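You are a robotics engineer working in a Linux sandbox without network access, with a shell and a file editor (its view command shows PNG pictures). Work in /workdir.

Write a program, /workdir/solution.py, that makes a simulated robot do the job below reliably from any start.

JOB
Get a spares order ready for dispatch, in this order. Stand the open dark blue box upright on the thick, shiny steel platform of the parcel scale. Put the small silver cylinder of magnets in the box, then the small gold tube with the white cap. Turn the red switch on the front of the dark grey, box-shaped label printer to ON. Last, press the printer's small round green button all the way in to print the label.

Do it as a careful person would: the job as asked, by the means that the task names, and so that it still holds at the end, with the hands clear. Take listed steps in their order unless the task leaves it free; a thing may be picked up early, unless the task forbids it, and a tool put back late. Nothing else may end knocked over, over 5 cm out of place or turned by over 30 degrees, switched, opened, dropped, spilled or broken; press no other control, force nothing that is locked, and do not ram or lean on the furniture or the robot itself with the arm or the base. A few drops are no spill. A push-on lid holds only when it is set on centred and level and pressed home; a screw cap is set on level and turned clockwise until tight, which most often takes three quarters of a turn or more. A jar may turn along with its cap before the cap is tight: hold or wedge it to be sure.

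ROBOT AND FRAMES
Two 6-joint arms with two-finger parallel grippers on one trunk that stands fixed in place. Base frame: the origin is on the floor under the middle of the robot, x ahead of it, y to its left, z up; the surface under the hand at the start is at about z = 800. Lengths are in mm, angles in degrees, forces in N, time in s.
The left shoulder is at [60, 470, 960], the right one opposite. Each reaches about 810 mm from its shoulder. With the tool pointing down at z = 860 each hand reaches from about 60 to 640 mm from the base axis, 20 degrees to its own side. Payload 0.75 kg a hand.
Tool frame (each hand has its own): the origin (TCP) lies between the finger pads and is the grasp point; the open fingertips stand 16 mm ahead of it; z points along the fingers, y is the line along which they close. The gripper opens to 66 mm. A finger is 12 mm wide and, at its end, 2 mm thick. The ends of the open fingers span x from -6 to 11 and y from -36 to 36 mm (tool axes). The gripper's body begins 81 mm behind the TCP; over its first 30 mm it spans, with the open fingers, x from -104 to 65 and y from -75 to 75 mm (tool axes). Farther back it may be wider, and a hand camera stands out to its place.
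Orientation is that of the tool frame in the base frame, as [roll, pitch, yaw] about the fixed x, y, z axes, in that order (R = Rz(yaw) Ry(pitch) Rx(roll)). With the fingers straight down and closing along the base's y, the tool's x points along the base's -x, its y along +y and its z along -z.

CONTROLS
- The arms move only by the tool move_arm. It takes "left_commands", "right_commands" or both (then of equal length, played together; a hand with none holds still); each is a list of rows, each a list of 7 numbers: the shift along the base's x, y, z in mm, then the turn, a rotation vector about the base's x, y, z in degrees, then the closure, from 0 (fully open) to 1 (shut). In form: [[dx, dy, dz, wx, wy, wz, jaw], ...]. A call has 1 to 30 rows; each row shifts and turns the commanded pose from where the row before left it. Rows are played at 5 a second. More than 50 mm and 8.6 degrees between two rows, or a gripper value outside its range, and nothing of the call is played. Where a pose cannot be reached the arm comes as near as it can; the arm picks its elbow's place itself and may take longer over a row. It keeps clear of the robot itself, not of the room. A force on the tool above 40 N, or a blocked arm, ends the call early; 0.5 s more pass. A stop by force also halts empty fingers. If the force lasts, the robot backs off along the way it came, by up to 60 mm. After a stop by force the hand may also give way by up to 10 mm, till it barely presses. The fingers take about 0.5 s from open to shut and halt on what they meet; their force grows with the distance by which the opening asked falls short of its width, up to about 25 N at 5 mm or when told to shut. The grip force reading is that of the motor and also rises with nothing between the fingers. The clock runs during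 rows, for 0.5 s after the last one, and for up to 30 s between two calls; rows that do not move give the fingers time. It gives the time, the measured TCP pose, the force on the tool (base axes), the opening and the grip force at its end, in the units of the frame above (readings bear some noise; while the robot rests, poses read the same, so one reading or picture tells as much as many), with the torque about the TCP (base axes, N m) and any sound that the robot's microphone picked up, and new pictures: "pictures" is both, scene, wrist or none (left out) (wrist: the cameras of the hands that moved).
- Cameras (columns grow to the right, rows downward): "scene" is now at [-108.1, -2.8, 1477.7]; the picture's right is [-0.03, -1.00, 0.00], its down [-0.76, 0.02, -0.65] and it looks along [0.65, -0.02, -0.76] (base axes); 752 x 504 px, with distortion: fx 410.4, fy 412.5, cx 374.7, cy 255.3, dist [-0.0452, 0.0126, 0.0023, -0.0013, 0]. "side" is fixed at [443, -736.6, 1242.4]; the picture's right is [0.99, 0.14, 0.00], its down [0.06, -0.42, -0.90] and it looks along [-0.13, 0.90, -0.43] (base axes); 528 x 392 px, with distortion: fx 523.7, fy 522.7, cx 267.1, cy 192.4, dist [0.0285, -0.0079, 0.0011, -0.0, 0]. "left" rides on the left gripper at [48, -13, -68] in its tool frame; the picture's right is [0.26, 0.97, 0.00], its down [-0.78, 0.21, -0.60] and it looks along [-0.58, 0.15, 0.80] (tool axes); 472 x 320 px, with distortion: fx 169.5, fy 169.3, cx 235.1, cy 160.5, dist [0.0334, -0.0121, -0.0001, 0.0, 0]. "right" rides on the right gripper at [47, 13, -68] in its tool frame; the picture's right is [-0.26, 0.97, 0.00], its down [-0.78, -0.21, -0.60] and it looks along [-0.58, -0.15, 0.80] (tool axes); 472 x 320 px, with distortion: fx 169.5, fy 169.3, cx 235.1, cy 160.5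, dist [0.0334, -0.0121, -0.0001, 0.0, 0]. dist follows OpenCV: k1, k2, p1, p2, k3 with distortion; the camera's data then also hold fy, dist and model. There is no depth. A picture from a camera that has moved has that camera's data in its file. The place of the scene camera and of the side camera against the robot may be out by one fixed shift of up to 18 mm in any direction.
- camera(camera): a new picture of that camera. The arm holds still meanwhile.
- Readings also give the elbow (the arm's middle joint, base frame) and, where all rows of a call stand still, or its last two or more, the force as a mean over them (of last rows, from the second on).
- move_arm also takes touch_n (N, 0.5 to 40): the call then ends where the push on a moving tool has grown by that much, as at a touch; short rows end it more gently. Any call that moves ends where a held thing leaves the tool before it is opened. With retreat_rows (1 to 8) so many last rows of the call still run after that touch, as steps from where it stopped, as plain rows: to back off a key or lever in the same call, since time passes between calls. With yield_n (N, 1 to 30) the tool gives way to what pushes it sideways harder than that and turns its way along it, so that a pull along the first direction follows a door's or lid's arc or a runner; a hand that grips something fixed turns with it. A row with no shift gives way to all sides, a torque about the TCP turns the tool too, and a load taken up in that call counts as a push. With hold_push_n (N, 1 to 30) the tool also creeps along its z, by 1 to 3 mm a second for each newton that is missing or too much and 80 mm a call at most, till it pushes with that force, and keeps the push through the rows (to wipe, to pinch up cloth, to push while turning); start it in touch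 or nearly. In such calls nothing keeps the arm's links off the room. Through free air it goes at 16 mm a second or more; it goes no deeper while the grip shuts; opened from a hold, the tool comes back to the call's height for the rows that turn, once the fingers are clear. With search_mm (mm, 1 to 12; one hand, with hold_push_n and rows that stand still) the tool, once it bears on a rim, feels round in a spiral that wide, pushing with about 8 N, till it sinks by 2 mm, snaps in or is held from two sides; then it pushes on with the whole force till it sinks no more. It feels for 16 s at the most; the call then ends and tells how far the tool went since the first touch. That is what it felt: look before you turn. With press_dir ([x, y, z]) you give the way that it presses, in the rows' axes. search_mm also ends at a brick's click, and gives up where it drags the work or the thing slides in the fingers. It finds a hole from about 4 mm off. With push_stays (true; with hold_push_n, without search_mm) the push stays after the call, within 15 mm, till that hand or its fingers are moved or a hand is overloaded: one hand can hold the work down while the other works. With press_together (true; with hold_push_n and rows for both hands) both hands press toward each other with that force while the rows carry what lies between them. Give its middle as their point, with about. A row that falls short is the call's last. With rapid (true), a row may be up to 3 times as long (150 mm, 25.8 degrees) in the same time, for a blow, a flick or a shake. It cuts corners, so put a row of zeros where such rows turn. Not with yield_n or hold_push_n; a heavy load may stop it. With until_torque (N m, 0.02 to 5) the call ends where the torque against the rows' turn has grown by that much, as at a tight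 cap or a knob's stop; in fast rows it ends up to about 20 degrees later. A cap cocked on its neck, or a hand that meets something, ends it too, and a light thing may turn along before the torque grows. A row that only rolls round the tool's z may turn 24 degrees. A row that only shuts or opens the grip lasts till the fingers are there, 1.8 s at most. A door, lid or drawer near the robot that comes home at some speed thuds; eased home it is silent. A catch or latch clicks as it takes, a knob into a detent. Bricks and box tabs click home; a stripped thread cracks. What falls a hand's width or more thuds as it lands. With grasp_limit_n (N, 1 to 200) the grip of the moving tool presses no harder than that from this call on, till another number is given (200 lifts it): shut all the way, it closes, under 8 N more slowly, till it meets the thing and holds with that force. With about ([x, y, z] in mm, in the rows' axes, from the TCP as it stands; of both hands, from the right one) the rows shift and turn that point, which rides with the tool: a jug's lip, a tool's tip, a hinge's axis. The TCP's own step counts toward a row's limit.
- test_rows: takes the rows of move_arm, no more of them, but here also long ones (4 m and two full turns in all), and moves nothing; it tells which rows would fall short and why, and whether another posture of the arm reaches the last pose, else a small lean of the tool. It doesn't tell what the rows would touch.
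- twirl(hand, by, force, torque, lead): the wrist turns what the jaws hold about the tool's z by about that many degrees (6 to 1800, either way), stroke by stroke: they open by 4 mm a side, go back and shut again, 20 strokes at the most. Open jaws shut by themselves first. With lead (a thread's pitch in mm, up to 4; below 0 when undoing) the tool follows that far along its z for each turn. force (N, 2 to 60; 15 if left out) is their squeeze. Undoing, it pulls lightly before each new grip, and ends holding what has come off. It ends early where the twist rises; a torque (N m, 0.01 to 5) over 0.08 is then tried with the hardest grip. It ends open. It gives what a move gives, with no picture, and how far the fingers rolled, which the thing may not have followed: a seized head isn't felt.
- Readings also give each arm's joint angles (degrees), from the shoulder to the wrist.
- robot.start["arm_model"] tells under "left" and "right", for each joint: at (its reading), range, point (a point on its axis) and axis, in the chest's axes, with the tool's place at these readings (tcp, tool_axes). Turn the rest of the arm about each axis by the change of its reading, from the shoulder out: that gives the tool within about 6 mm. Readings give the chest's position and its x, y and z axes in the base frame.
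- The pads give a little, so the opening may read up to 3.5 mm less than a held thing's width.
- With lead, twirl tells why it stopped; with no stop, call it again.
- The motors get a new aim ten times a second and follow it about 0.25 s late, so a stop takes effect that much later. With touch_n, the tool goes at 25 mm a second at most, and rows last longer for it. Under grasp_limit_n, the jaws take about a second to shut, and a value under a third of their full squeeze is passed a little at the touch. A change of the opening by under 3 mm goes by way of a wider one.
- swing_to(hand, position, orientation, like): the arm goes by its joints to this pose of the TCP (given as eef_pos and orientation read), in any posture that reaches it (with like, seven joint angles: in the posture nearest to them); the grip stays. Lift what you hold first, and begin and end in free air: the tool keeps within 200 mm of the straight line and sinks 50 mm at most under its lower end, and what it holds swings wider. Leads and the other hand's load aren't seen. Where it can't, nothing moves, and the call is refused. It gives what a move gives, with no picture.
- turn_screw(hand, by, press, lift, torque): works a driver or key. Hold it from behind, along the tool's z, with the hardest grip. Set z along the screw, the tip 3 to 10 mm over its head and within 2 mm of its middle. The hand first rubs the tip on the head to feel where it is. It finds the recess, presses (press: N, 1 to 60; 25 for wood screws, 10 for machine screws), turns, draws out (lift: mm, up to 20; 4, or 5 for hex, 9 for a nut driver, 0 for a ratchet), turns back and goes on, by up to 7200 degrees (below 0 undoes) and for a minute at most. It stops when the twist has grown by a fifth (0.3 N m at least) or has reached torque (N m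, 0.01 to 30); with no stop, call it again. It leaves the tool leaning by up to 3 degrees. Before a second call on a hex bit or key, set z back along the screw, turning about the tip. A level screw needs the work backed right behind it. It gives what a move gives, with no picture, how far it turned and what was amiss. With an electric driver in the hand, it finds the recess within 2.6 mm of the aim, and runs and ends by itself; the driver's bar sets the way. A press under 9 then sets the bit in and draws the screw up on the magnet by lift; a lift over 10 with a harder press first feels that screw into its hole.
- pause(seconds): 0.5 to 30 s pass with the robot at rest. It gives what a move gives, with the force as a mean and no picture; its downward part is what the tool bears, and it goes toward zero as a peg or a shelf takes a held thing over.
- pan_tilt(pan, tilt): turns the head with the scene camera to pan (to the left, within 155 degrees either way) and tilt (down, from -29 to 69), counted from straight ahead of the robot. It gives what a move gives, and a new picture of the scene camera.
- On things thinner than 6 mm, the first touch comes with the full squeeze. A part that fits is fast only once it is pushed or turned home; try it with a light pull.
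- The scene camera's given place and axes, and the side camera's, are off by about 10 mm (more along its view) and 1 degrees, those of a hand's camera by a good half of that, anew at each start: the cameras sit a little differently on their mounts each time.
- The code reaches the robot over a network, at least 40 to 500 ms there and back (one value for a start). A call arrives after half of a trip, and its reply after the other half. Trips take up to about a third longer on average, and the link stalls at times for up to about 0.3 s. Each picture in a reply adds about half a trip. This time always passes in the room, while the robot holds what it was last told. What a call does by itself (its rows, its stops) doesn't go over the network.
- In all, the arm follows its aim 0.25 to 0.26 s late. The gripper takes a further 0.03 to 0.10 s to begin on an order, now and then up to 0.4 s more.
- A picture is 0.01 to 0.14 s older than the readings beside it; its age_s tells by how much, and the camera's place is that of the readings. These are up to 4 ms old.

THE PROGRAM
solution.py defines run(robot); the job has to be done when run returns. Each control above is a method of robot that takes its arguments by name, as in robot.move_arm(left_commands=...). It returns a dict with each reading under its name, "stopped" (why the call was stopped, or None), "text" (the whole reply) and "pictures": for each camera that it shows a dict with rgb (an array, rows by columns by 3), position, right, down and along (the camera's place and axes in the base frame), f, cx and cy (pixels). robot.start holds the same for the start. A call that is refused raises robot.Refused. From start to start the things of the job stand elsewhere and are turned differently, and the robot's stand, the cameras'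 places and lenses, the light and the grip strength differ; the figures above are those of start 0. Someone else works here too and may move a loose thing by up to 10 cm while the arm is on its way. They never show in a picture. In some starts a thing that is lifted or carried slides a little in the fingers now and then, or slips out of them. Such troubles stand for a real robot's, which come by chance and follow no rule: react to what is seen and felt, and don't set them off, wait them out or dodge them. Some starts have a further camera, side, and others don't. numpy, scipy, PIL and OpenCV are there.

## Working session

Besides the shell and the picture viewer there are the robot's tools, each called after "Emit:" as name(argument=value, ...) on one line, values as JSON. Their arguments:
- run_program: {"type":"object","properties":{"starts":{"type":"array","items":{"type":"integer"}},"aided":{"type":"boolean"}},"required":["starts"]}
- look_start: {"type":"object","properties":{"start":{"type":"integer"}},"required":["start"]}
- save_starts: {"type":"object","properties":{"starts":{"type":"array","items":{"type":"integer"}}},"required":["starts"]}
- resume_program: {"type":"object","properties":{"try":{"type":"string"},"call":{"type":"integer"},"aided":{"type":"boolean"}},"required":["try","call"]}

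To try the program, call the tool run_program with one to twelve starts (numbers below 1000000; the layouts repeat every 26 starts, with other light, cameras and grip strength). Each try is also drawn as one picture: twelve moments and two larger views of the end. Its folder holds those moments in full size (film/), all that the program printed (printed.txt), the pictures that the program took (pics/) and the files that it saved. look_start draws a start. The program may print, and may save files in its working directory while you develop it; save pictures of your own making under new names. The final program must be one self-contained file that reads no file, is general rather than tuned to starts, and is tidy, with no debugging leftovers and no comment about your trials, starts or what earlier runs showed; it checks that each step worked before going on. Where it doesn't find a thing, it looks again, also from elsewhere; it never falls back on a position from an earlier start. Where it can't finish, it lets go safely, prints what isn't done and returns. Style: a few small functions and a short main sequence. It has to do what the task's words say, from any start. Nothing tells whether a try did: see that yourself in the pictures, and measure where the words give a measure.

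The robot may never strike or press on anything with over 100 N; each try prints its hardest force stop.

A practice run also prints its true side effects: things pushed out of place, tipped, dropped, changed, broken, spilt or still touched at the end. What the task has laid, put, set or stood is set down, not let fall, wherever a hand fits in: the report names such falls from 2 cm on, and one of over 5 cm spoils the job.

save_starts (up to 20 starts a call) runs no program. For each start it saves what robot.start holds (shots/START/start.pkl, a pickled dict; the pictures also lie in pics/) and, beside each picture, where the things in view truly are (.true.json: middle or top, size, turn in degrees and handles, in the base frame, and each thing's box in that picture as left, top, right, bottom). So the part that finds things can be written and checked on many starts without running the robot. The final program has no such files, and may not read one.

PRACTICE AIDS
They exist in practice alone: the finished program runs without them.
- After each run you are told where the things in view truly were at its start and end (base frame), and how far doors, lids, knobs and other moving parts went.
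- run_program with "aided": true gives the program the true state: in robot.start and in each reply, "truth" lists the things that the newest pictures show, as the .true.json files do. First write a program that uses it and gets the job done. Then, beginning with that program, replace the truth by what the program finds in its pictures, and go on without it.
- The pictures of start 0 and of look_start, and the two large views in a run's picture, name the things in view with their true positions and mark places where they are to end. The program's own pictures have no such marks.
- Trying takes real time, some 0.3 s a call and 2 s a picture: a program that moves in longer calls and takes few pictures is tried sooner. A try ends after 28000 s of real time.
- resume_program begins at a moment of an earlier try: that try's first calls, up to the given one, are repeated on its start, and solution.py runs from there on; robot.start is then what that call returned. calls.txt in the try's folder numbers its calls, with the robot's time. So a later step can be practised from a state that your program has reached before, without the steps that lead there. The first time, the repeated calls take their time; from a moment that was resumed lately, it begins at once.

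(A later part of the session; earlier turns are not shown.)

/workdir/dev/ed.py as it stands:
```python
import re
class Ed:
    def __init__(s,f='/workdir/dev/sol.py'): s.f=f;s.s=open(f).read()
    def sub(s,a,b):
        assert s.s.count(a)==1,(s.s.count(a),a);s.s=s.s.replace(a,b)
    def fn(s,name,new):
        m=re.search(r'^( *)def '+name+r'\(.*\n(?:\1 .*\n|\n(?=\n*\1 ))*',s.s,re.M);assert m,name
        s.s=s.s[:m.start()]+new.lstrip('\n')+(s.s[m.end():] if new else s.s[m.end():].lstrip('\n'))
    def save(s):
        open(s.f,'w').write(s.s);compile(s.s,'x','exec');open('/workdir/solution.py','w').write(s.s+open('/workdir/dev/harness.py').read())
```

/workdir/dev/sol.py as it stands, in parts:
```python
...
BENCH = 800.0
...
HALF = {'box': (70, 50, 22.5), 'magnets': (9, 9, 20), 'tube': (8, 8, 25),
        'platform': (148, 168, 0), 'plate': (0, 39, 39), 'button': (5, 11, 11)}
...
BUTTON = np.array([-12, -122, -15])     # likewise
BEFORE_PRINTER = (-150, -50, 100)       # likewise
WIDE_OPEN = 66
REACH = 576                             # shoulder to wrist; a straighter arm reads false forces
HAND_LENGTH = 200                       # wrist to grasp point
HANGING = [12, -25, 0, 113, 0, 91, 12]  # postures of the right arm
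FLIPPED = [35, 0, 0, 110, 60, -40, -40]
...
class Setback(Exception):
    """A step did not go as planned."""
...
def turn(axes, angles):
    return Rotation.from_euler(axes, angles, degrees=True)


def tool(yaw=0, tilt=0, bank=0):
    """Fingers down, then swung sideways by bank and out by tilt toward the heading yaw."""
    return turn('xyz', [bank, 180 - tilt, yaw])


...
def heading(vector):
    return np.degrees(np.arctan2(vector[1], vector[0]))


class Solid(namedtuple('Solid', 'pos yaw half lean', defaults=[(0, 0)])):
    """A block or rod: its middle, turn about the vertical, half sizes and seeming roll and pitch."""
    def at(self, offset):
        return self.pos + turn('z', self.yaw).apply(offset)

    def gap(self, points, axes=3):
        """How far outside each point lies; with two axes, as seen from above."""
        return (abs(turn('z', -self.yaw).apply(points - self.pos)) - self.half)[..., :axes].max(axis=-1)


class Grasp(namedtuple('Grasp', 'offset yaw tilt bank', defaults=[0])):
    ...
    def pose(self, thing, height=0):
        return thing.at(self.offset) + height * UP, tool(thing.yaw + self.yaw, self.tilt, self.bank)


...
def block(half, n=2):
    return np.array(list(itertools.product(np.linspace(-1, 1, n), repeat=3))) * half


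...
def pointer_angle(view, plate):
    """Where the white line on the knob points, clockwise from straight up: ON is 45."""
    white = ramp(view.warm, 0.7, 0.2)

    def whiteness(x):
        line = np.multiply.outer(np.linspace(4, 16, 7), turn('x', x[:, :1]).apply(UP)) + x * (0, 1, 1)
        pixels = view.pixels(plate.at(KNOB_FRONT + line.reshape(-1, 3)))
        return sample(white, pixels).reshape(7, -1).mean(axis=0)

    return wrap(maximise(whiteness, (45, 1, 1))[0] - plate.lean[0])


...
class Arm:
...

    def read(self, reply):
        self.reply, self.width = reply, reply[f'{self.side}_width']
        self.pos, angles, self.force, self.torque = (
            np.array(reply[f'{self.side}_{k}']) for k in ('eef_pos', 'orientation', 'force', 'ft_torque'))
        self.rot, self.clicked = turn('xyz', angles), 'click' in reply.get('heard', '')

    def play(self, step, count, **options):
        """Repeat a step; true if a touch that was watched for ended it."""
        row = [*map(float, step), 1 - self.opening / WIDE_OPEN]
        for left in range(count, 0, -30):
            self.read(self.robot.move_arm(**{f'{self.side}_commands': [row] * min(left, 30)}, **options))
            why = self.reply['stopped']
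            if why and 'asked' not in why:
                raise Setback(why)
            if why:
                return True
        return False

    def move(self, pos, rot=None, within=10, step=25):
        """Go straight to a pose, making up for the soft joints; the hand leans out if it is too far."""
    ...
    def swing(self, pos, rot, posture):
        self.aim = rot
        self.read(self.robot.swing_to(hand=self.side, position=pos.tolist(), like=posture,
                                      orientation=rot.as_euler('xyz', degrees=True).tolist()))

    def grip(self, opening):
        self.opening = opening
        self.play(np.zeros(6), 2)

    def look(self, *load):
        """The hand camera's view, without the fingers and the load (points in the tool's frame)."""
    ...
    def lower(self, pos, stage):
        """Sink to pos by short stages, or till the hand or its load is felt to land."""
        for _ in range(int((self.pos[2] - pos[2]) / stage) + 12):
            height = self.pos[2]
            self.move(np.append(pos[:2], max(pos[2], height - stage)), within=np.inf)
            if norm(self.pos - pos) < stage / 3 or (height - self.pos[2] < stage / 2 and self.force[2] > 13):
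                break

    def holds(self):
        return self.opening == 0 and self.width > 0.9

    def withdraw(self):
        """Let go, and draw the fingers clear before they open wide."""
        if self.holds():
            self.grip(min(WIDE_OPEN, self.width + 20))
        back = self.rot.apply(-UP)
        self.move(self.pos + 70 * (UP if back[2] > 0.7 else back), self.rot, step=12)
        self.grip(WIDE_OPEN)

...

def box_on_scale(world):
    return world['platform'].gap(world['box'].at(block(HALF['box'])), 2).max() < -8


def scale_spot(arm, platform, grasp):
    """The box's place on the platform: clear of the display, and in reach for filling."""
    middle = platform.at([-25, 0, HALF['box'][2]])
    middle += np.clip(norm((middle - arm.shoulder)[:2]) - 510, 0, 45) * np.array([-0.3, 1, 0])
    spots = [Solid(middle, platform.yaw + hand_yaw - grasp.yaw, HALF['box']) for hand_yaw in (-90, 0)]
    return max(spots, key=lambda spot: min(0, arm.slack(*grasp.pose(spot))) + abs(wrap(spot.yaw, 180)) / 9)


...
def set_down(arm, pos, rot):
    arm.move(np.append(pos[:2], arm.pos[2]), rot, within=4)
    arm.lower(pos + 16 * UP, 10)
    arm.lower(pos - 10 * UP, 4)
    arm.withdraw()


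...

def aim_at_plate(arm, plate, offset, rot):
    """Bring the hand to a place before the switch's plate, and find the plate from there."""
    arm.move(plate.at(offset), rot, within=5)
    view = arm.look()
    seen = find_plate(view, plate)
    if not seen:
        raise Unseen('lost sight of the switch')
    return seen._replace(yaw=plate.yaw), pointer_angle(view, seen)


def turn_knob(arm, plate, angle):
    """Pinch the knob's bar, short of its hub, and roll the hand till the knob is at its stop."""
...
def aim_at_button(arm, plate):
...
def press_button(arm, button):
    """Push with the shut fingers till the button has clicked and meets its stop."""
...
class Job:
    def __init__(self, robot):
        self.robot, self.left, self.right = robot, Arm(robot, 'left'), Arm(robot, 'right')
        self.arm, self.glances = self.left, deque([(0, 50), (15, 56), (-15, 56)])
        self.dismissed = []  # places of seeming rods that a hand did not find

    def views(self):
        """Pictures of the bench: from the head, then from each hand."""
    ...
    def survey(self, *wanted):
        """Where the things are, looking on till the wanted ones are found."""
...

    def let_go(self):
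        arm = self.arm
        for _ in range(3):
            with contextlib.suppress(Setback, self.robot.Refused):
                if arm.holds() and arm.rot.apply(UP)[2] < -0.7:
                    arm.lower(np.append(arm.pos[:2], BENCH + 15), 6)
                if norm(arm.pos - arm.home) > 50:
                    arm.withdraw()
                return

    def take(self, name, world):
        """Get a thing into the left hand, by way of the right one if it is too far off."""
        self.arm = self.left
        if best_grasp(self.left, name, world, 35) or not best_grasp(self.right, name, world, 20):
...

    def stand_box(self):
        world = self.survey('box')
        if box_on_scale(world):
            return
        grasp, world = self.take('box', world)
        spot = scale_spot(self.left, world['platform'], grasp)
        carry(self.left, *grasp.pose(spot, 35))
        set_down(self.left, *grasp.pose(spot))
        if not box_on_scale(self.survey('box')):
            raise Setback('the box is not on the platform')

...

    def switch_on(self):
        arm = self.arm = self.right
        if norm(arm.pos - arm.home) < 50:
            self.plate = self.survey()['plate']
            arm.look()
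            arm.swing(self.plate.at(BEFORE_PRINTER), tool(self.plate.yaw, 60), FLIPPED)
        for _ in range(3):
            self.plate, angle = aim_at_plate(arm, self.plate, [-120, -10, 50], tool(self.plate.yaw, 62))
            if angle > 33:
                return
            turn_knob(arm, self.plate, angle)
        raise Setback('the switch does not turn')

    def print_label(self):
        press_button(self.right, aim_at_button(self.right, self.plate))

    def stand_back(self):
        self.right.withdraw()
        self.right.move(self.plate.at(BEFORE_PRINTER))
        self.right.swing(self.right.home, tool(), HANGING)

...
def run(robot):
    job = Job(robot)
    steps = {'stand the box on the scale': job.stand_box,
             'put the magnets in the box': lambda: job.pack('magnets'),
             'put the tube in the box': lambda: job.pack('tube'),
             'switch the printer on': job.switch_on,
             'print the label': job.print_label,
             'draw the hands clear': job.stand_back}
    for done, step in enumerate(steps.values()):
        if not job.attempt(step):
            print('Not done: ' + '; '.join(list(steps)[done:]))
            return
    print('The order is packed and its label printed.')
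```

View /workdir/dev/m.png

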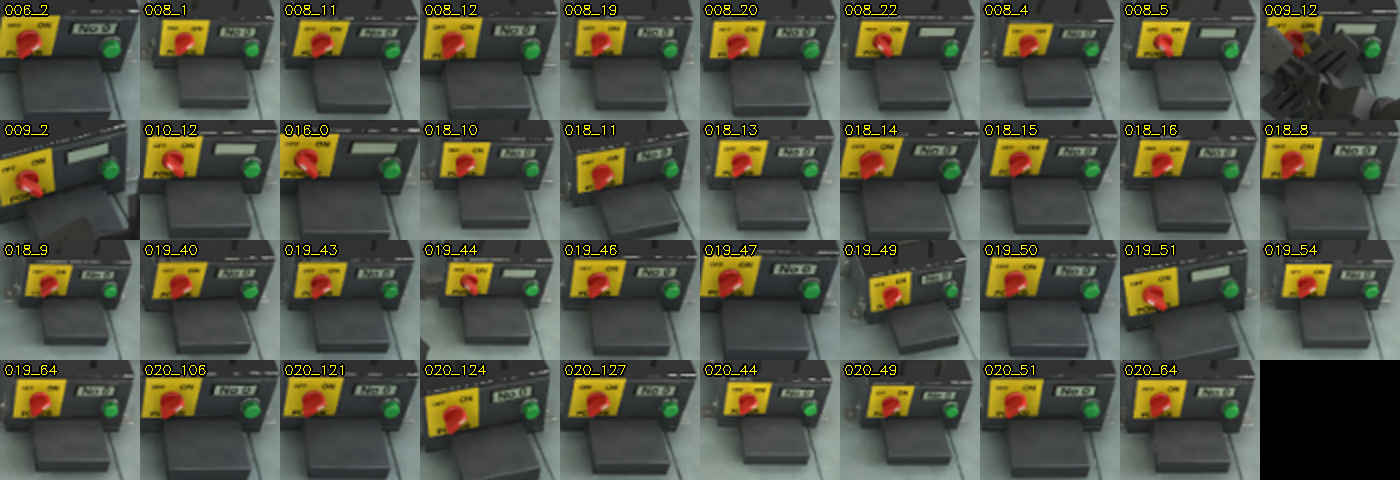

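```bash
cd /workdir/dev; grep "find_plate\|find_button" ../runs/020_start124/out.txt | tail -3 | cut -c1-200; cat > exp1.py <<'E'

def run(robot):
    arm = Arm(robot, 'right'); arm.aim = arm.rot
    ims = []
    def snap(s):
        p = robot.camera(camera='right')['pictures']['right']
        im = cv2.resize(p['rgb'][::-1, ::-1, ::-1].copy(), None, fx=.75, fy=.75); cv2.putText(im, s, (4, 14), 0, .5, (0, 255, 255)); ims.append(im)
    plate = Solid(np.array(PLATE), 1, HALF['plate'])
    b = aim_at_button(arm, plate); back = arm.pos.copy(); arm.grip(66); snap('before')
    press_button(arm, b); arm.move(back); arm.grip(66); snap('pressed')
    for t in 3, 30:
        print(robot.pause(seconds=t).get('heard')); snap(f'+{t}')
    press_button(arm, b); r = robot.pause(seconds=4); print(r.get('heard'), r['right_force']); snap('held'); arm.move(back); arm.grip(66); snap('after hold')
    press_button(arm, b); arm.play(np.r_[2., 0, 0, 0, 0, 0], 6, touch_n=25); print(arm.force, arm.pos); arm.move(back); arm.grip(66); snap('harder')
    print(robot.pause(seconds=30).get('heard')); snap('+30')
    cv2.imwrite('exp.png', np.vstack([np.hstack(ims[:4]), np.hstack(ims[4:])]))
E
P=$(grep "find_plate" ../runs/020_start124/out.txt | tail -1 | sed 's/.*-> S(\[ *\([^]]*\)\].*/\1/; s/  */,/g'); echo $P; (cat sol.py; echo "PLATE=[$P]"; cat exp1.py) > ../solution.py
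```

```text
[213] find_plate  S([ 543.9 -185.1  858.5] 1 (0, 39, 39))  -> S([ 556.  -194.7  859.3] 1 (0, 39, 39)) 
[217] find_button  S([ 546.6 -316.9  844.3] 1 (5, 11, 11))  -> S([ 541.7 -319.1  849.4] 3 (5, 11, 11)) 
[221] find_button  S([ 541.7 -319.1  849.4] 1 (5, 11, 11))  -> S([ 541.9 -316.1  851.3] 1 (5, 11, 11)) 
556.,-194.7,859.3
```

Emit:
resume_program(try="020_start124", call=213)

```text
start 124: the program ran to its end; ended at 372 s after 49 calls; force stops 0; side effects: none; picture: runs/021_start124/film.png
truly, at the start (base frame, mm): box base middle [357.0, -138.0, 822.0], turned -91.0 degrees; parcel scale platform top [500.0, 250.0, 859.0], turned -90.0 degrees; magnet stack middle [280.0, -174.0, 820.0], turned 25.0 degrees; eyelet refill tube middle [279.0, 184.0, 825.0], turned -176.0 degrees; label printer power switch middle [537.0, -168.0, 875.0], turned to 0.0 degrees (shut 0.0, open 90.0); label printer print button middle [540.0, -290.0, 860.0], slid to -0.0 (shut 0.0, open 5.0); parcel scale pan middle [500.0, 250.0, 854.0], slid to 1.2 (shut -2.0, open 10.0); parcel scale middle [528.0, 250.0, 1000.0], turned -90.0 degrees; parcel scale tare button middle [655.0, 150.0, 1159.0], slid to -0.0 (shut 0.0, open 5.0); label printer lid middle [655.0, -220.0, 918.0], turned to -0.0 degrees (shut 0.0, open 100.0)
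truly, at the end (base frame, mm): box base middle [469.0, 249.0, 883.0], turned -90.0 degrees; parcel scale platform top [500.0, 250.0, 859.0], turned -90.0 degrees; magnet stack middle [470.0, 215.0, 883.0], turned 0.0 degrees; eyelet refill tube middle [469.0, 274.0, 888.0], turned 107.0 degrees; label printer power switch middle [537.0, -168.0, 875.0], turned to 90.0 degrees (shut 0.0, open 90.0); label printer print button middle [540.0, -290.0, 860.0], slid to -0.0 (shut 0.0, open 5.0); label printer lid middle [655.0, -220.0, 918.0], turned to -0.0 degrees (shut 0.0, open 100.0); parcel scale pan middle [500.0, 250.0, 854.0], slid to 1.4 (shut -2.0, open 10.0); label roll middle [820.0, -440.0, 832.0], turned -86.0 degrees; parcel scale middle [528.0, 250.0, 1000.0], turned -90.0 degrees; sample carton middle [380.0, 720.0, 875.0], turned -88.0 degrees; parcel scale power switch middle [652.0, 340.0, 1149.0], turned to 0.0 degrees (shut 0.0, open 90.0); dispatch bench labels drawer middle [391.0, 400.0, 681.0], slid to 0.0 (shut 0.0, open 328.0); code scanner power switch middle [707.0, -630.0, 1050.0], turned to 0.0 degrees (shut 0.0, open 90.0)
truly, parts that move: label printer power switch turns from 0 (shut) to 90 (open) degrees: 0 at the start, 0 to 90 on the way, 90 at the end; label printer print button slides from 0 (shut) to 5 (open) mm: -0 at the start, -0 to 5 on the way, -0 at the end; parcel scale pan slides from -2 (shut) to 10 (open) mm: 1.2 at the start, 1.2 to 3.5 on the way, 1.4 at the end; parcel scale tare button slides from 0 (shut) to 5 (open) mm: -0 at the start, -0 to -0 on the way, -0 at the end; label printer lid turns from 0 (shut) to 100 (open) degrees: -0 at the start, -0 to -0 on the way, -0 at the end; parcel scale power switch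 turns from 0 (shut) to 90 (open) degrees: 0 at the start, 0 to 0 on the way, 0 at the end; dispatch bench labels drawer slides from 0 (shut) to 328 (open) mm: 0 at the start, 0 to 0 on the way, 0 at the end; code scanner power switch turns from 0 (shut) to 90 (open) degrees: 0 at the start, 0 to 0 on the way, 0 at the end
None
None
None [-4.6, -0.1, 1.3]
[-6.9 -1.8  2.5] [ 529.4 -314.5  855.9]
None
```

View /workdir/runs/021_start124/exp.png

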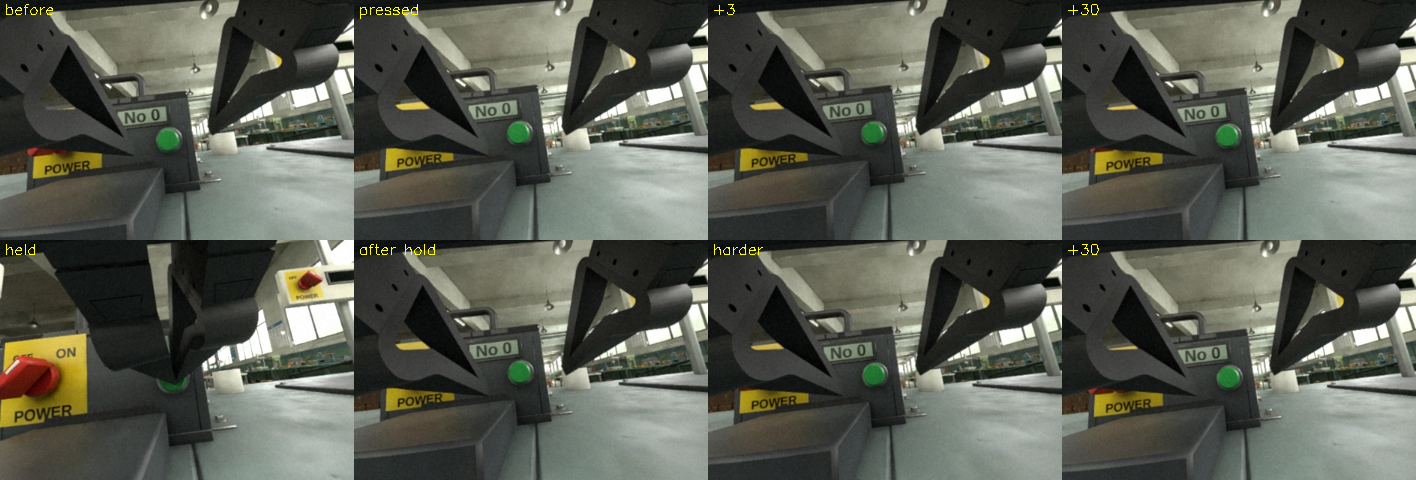

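```bash
cd /workdir/dev; cat > e25.py <<'E'
from ed import *
e=Ed()
e.fn('read','''
    def read(self, reply):
        self.reply, self.width = reply, reply[f'{self.side}_width']
        self.pos, angles, self.force, self.torque = (
            np.array(reply[f'{self.side}_{k}']) for k in ('eef_pos', 'orientation', 'force', 'ft_torque'))
        self.rot, self.clicked = turn('xyz', angles), 'click' in reply.get('heard', '')
        if reply['stopped'] and 'asked' not in reply['stopped']:
            raise Setback(reply['stopped'])
''')
e.sub('''            why = self.reply['stopped']
            if why and 'asked' not in why:
                raise Setback(why)
            if why:
''','''            if self.reply['stopped']:
''')
e.fn('park','''
    def parked(self):
        return norm(self.pos - self.home) < 50

    def park(self):
        if not self.parked():
            self.move(np.append(self.pos[:2], max(self.pos[2], BENCH + 160)), within=25)
            self.move(self.home, tool(), step=35, within=40)
''')
e.fn('box_on_scale','''
def overhang(world):
    return world['platform'].gap(world['box'].at(block(HALF['box'])), 2).max()
''')
e.sub('''        self.dismissed = []  # places of seeming rods that a hand did not find
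''','''        self.dismissed = []  # places of seeming rods that a hand did not find
        self.plate = None    # the switch's plate, while the right hand is at the printer
''')
e.fn('let_go','''
    def let_go(self):
        """Set down what the busy hand holds, and draw the hand clear."""
        arm = self.arm
        if arm.holds() and not self.plate:
            arm.lower(np.append(arm.pos[:2], BENCH + 15), 6)
        if not arm.parked():
            arm.withdraw()
        if self.plate:
            arm.move(*before_printer(self.plate))
            arm.swing(arm.home, tool(), HANGING)
            self.plate = None
''')
e.sub('''def aim_at_plate(''','''def before_printer(plate):
    return plate.at([-150, -50, 100]), tool(plate.yaw, 60)


def aim_at_plate(''')
e.sub("BEFORE_PRINTER = (-150, -50, 100)       # likewise\n","")
e.fn('stand_box','''
    def stand_box(self, leeway=-8):
        """Stand the box on the platform, unless it is there already. Gives the world as it is then."""
        world = self.survey('box')
        if overhang(world) > leeway:
            grasp, world = self.take('box', world)
            spot = scale_spot(self.left, world['platform'], grasp)
            carry(self.left, *grasp.pose(spot, 35))
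            set_down(self.left, *grasp.pose(spot))
            world = self.survey('box')
        if overhang(world) > leeway:
            raise Setback('the box is not on the platform')
        return world
''')
e.sub('''        world = self.survey('box')
        if name not in world:''','''        world = self.stand_box(leeway=35)
        if name not in world:''')
e.fn('switch_on','''
    def face_printer(self):
        """Bring the right hand before the switch, and read the switch's angle."""
        arm = self.arm = self.right
        if not self.plate:
            self.plate = self.survey()['plate']
            arm.look()
            arm.swing(*before_printer(self.plate), FLIPPED)
        self.plate, angle = aim_at_plate(arm, self.plate, [-120, -10, 50], tool(self.plate.yaw, 62))
        return angle

    def switch_on(self):
        angle = self.face_printer()
        if angle < NEARLY_ON:
            turn_knob(self.right, self.plate, angle)
            if self.face_printer() < NEARLY_ON:
                raise Setback('the switch is not at ON')
''')
e.sub("WIDE_OPEN = 66\n","NEARLY_ON = 33                          # the switch points at -45 when OFF and at 45 when ON\nWIDE_OPEN = 66\n")
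e.sub("clockwise from straight up: ON is 45.","clockwise from straight up.")
e.fn('print_label','''
    def print_label(self):
        if not self.plate:
            self.switch_on()
        press_button(self.right, aim_at_button(self.right, self.plate))
''')
e.fn('stand_back','')
e.fn('attempt','''
    def attempt(self, step, tries=7):
        for _ in range(tries):
            try:
                step()
                return True
            except (Setback, self.robot.Refused, ValueError, IndexError, cv2.error) as trouble:
                print(f'Setback: {trouble}')
                if step != self.let_go:
                    self.attempt(self.let_go, 3)
                    self.glances.rotate()
        return False
''')
e.sub("'print the label': job.print_label","'press the print button': job.print_label")
e.sub("job.stand_back","job.let_go")
e.sub("The order is packed and its label printed.","The order is packed, the printer is on and its button was pressed all the way in.")
e.save()
E
python e25.py; grep -n -B3 -A3 "def attempt" sol.py; grep -n "left the tool" -B3 ../runs/008_start{19,5}/out.txt | cut -c1-160; sed -n '/scale_spot/,/survey/p' ../runs/020_start121/out.txt | grep move | head -5 | cut -c1-170
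cat > drop.py <<'E'

_carry, _done = carry, []
def carry(arm, pos, rot):
    if _done or arm.side != 'left': return _carry(arm, pos, rot)
    _done.append(1)
    arm.move(np.append(arm.pos[:2], pos[2]), within=6, step=15)
    f = [0.0, 0.3, 0.45, 0.6][int(abs(arm.robot.start['left_eef_pos'][0]) * 10) % 4]; print('drop at', f)
    arm.move(arm.pos + f * (pos - arm.pos), within=np.inf, step=20)
    arm.grip(14); arm.play(np.zeros(6), 4); arm.grip(0); print(arm.width)
    raise Setback('test drop')
E
cat sol.py drop.py harness.py > ../solution.py
```

```text
839-            self.switch_on()
840-        press_button(self.right, aim_at_button(self.right, self.plate))
841-
842:    def attempt(self, step, tries=7):
843-        for _ in range(tries):
844-            try:
845-                step()
../runs/008_start19/out.txt-38-left [349. -42. 827.] [4.4, 0.7] F [ 3.7 -7.3  5. ] w 42.0
../runs/008_start19/out.txt-39-left grip 0 16.6 28.8 [-1.5  2.3  5.6] [349.1 -42.3 826.3]
../runs/008_start19/out.txt-40-left [349. -42. 912.] [29.7] F [-1.4  4.3 -8.4] w 0.0
../runs/008_start19/out.txt:41:   STOP [347.9 -39.  885.6] [ 5.  -8.7  3.3] 0.0 stopped in row 1 (left hand): the held thing left the tool; the commanded pose i
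--
../runs/008_start5/out.txt-74-right grip 44 43.6 0.0 [-6.5 -8.   3.7] [ 545.8 -218.1  874.4]
../runs/008_start5/out.txt-75-right [ 568. -218.  875.] [2.4, 0.7] F [-12.   -8.8   5. ] w 43.6
../runs/008_start5/out.txt-76-right grip 0 10.4 22.5 [-13.   -6.7  12.2] [ 572.  -226.6  884.1]
../runs/008_start5/out.txt:77:   STOP [ 584.7 -239.   907.5] [3.4 0.1 0.8] 0.0 stopped in row 18 (right hand): the held thing left the tool; the commanded pose 
[22] move left [366.3  -5.9 924.5] {'within': 6, 'step': 15} -> None | [366.9  -8.2 924.6] F[ 0.6 -0.9 -9.5] w2.0
[23] move left [443.4 123.2 924.6] {'within': inf, 'step': 20} -> None | [443.2 121.5 933.7] F[ 15.7 -16.    0.5] w2.0
[27] move left [520.  254.6 924.5] R[-180.     8.    89.8] {'within': 5, 'step': 20} -> None | [519.9 255.9 920.9] F[18.4 -7.1 -1.2] w2.0
[28] move left [520.  254.6 920.9] R[-180.     8.    89.8] {'within': 4} -> None | [519.8 255.2 921.3] F[ 2.   0.4 -6.5] w2.0
[29] move left [520.  254.6 911.3] {'within': inf} -> None | [520.9 253.8 917. ] F[15.8 -5.5  0.2] w2.0
```

```bash
cd /workdir/dev; cat > drop.py <<'E'

_carry, _done, _ss, _cap = carry, [], scale_spot, []
def scale_spot(arm, platform, grasp):
    _cap[:] = platform, grasp
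    return _ss(arm, platform, grasp)
def carry(arm, pos, rot):
    if _done or not _cap: return _carry(arm, pos, rot)
    _done.append(1); platform, grasp = _cap
    arm.move(np.append(arm.pos[:2], pos[2]), within=6, step=15)
    off = turn('z', heading(arm.rot.apply([0, 1, 0])) - 90 - grasp.yaw).apply(grasp.offset)
    G = 999 if platform.pos[0] > 570 else 25 if platform.pos[1] > 225 else -5
    p = next(p for p in np.linspace(arm.pos, pos, 100) if platform.gap(p - off, 2) < G); print('drop at', G, p - off)
    arm.move(p, within=np.inf, step=20)
    arm.grip(14); arm.play(np.zeros(6), 4); arm.grip(0); print(arm.width)
    raise Setback('test drop')
def run(robot):
    job = Job(robot); print(job.attempt(job.stand_box))
E
cat sol.py drop.py harness.py > ../solution.py
```

```text
(no output)
```

Emit:
resume_program(try="020_start121", call=1)

```text
start 121: the program ran to its end; ended at 202 s after 143 calls; force stops 0; side effects: base blue tipped; picture: runs/022_start121/film.png
truly, at the start (base frame, mm): box base middle [369.0, -59.0, 822.0], turned 3.0 degrees; parcel scale platform top [500.0, 250.0, 859.0], turned -90.0 degrees; magnet stack middle [342.0, -268.0, 820.0], turned -69.0 degrees; eyelet refill tube middle [269.0, 135.0, 825.0], turned 84.0 degrees; label printer power switch middle [537.0, -168.0, 875.0], turned to 0.0 degrees (shut 0.0, open 90.0); label printer print button middle [540.0, -290.0, 860.0], slid to -0.0 (shut 0.0, open 5.0); parcel scale pan middle [500.0, 250.0, 854.0], slid to 1.2 (shut -2.0, open 10.0); parcel scale middle [528.0, 250.0, 1000.0], turned -90.0 degrees; parcel scale tare button middle [655.0, 150.0, 1159.0], slid to -0.0 (shut 0.0, open 5.0); parcel scale power switch middle [652.0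, 340.0, 1149.0], turned to 0.0 degrees (shut 0.0, open 90.0); label printer lid middle [655.0, -220.0, 918.0], turned to -0.0 degrees (shut 0.0, open 100.0)
truly, at the end (base frame, mm): box base middle [399.0, 32.0, 850.0], turned -1.0 degrees; parcel scale platform top [500.0, 250.0, 859.0], turned -90.0 degrees; magnet stack middle [342.0, -268.0, 820.0], turned -69.0 degrees; eyelet refill tube middle [269.0, 135.0, 825.0], turned 84.0 degrees; label printer power switch middle [537.0, -168.0, 875.0], turned to 0.0 degrees (shut 0.0, open 90.0); label printer print button middle [540.0, -290.0, 860.0], slid to -0.0 (shut 0.0, open 5.0); parcel scale pan middle [500.0, 250.0, 854.0], slid to 1.2 (shut -2.0, open 10.0); parcel scale middle [528.0, 250.0, 1000.0], turned -90.0 degrees; label printer lid middle [655.0, -220.0, 918.0], turned to -0.0 degrees (shut 0.0, open 100.0); parcel scale tare button middle [655.0, 150.0, 1159.0], slid to -0.0 (shut 0.0, open 5.0); dispatch bench labels drawer middle [391.0, 400.0, 681.0], slid to 0.0 (shut 0.0, open 328.0)
truly, parts that move: label printer power switch turns from 0 (shut) to 90 (open) degrees: 0 at the start, 0 to 0 on the way, 0 at the end; label printer print button slides from 0 (shut) to 5 (open) mm: -0 at the start, -0 to -0 on the way, -0 at the end; parcel scale pan slides from -2 (shut) to 10 (open) mm: 1.2 at the start, 1.2 to 2.7 on the way, 1.2 at the end; parcel scale tare button slides from 0 (shut) to 5 (open) mm: -0 at the start, -0 to -0 on the way, -0 at the end; parcel scale power switch turns from 0 (shut) to 90 (open) degrees: 0 at the start, 0 to 0 on the way, 0 at the end; label printer lid turns from 0 (shut) to 100 (open) degrees: -0 at the start, -0 to -0 on the way, -0 at the end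; dispatch bench labels drawer slides from 0 (shut) to 328 (open) mm: 0 at the start, 0 to 0 on the way, 0 at the end
drop at 25 [439.3  62.8 917.4]
0.0
Setback: test drop
Setback: the fingers met something above the box
Setback: the fingers met something above the box
Setback: the fingers met something above the box
Setback: the fingers met something above the box
Setback: the fingers met something above the box
Setback: the fingers met something above the box
False
```

Emit:
resume_program(try="020_start64", call=1)

```text
start 64: the program ran to its end; ended at 118 s after 82 calls; force stops 0; side effects: none; picture: runs/023_start64/film.png
truly, at the start (base frame, mm): box base middle [473.0, -59.0, 822.0], turned -12.0 degrees; parcel scale platform top [600.0, 250.0, 859.0], turned -90.0 degrees; magnet stack middle [456.0, -248.0, 820.0], turned -49.0 degrees; eyelet refill tube middle [348.0, 106.0, 825.0], turned 61.0 degrees; label printer power switch middle [637.0, -168.0, 875.0], turned to 0.0 degrees (shut 0.0, open 90.0); label printer print button middle [640.0, -290.0, 860.0], slid to -0.0 (shut 0.0, open 5.0); parcel scale pan middle [600.0, 250.0, 854.0], slid to 1.2 (shut -2.0, open 10.0); parcel scale middle [628.0, 250.0, 1000.0], turned -90.0 degrees; parcel scale tare button middle [755.0, 150.0, 1159.0], slid to -0.0 (shut 0.0, open 5.0)
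truly, at the end (base frame, mm): box base middle [564.0, 293.0, 883.0], turned -89.0 degrees; parcel scale platform top [600.0, 250.0, 859.0], turned -90.0 degrees; magnet stack middle [456.0, -248.0, 820.0], turned -49.0 degrees; eyelet refill tube middle [348.0, 106.0, 825.0], turned 61.0 degrees; label printer power switch middle [637.0, -168.0, 875.0], turned to 0.0 degrees (shut 0.0, open 90.0); label printer print button middle [640.0, -290.0, 860.0], slid to -0.0 (shut 0.0, open 5.0); sample carton middle [480.0, 720.0, 875.0], turned -88.0 degrees; parcel scale pan middle [600.0, 250.0, 854.0], slid to 1.3 (shut -2.0, open 10.0); parcel scale middle [628.0, 250.0, 1000.0], turned -90.0 degrees
truly, parts that move: label printer power switch turns from 0 (shut) to 90 (open) degrees: 0 at the start, 0 to 0 on the way, 0 at the end; label printer print button slides from 0 (shut) to 5 (open) mm: -0 at the start, -0 to -0 on the way, -0 at the end; parcel scale pan slides from -2 (shut) to 10 (open) mm: 1.2 at the start, 1.2 to 3 on the way, 1.3 at the end; parcel scale tare button slides from 0 (shut) to 5 (open) mm: -0 at the start, -0 to -0 on the way, -0 at the end; label printer lid turns from 0 (shut) to 100 (open) degrees: -0 at the start, -0 to -0 on the way, -0 at the end; dispatch bench labels drawer slides from 0 (shut) to 328 (open) mm: 0 at the start, 0 to 0 on the way, 0 at the end; parcel scale power switch turns from 0 (shut) to 90 (open) degrees: 0 at the start, 0 to 0 on the way, 0 at the end
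drop at 999 [476.8 -61.  916.1]
0.0
Setback: test drop
True
```

Emit:
resume_program(try="020_start49", call=1)

```text
start 49: the program ran to its end; ended at 111 s after 83 calls; force stops 0; side effects: none; picture: runs/024_start49/film.png
truly, at the start (base frame, mm): box base middle [373.0, -74.0, 822.0], turned -20.0 degrees; parcel scale platform top [550.0, 200.0, 859.0], turned -90.0 degrees; magnet stack middle [370.0, -240.0, 820.0], turned -132.0 degrees; eyelet refill tube middle [357.0, 78.0, 825.0], turned 157.0 degrees; label printer power switch middle [587.0, -218.0, 875.0], turned to 0.0 degrees (shut 0.0, open 90.0); label printer print button middle [590.0, -340.0, 860.0], slid to -0.0 (shut 0.0, open 5.0); parcel scale pan middle [550.0, 200.0, 854.0], slid to 1.2 (shut -2.0, open 10.0); parcel scale middle [578.0, 200.0, 1000.0], turned -90.0 degrees; parcel scale tare button middle [705.0, 100.0, 1159.0], slid to -0.0 (shut 0.0, open 5.0)
truly, at the end (base frame, mm): box base middle [500.0, 219.0, 883.0], turned 88.0 degrees; parcel scale platform top [550.0, 200.0, 859.0], turned -90.0 degrees; magnet stack middle [370.0, -240.0, 820.0], turned -132.0 degrees; eyelet refill tube middle [357.0, 78.0, 825.0], turned 157.0 degrees; label printer power switch middle [587.0, -218.0, 875.0], turned to 0.0 degrees (shut 0.0, open 90.0); label printer print button middle [590.0, -340.0, 860.0], slid to -0.0 (shut 0.0, open 5.0); sample carton middle [430.0, 670.0, 875.0], turned -88.0 degrees; parcel scale pan middle [550.0, 200.0, 854.0], slid to 1.3 (shut -2.0, open 10.0); parcel scale middle [578.0, 200.0, 1000.0], turned -90.0 degrees; parcel scale power switch middle [702.0, 290.0, 1149.0], turned to 0.0 degrees (shut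 0.0, open 90.0); dispatch bench labels drawer middle [441.0, 350.0, 681.0], slid to 0.0 (shut 0.0, open 328.0)
truly, parts that move: label printer power switch turns from 0 (shut) to 90 (open) degrees: 0 at the start, 0 to 0 on the way, 0 at the end; label printer print button slides from 0 (shut) to 5 (open) mm: -0 at the start, -0 to -0 on the way, -0 at the end; parcel scale pan slides from -2 (shut) to 10 (open) mm: 1.2 at the start, 1.2 to 3 on the way, 1.3 at the end; parcel scale tare button slides from 0 (shut) to 5 (open) mm: -0 at the start, -0 to -0 on the way, -0 at the end; dispatch bench labels drawer slides from 0 (shut) to 328 (open) mm: 0 at the start, 0 to 0 on the way, 0 at the end; parcel scale power switch turns from 0 (shut) to 90 (open) degrees: 0 at the start, 0 to 0 on the way, 0 at the end; label printer lid turns from 0 (shut) to 100 (open) degrees: -0 at the start, -0 to -0 on the way, -0 at the end
drop at -5 [479.7  29.8 916.4]
1.8
Setback: test drop
True
```

```bash
cd /workdir/dev; cat sol.py harness.py > ../solution.py
```

```text
(no output)
```

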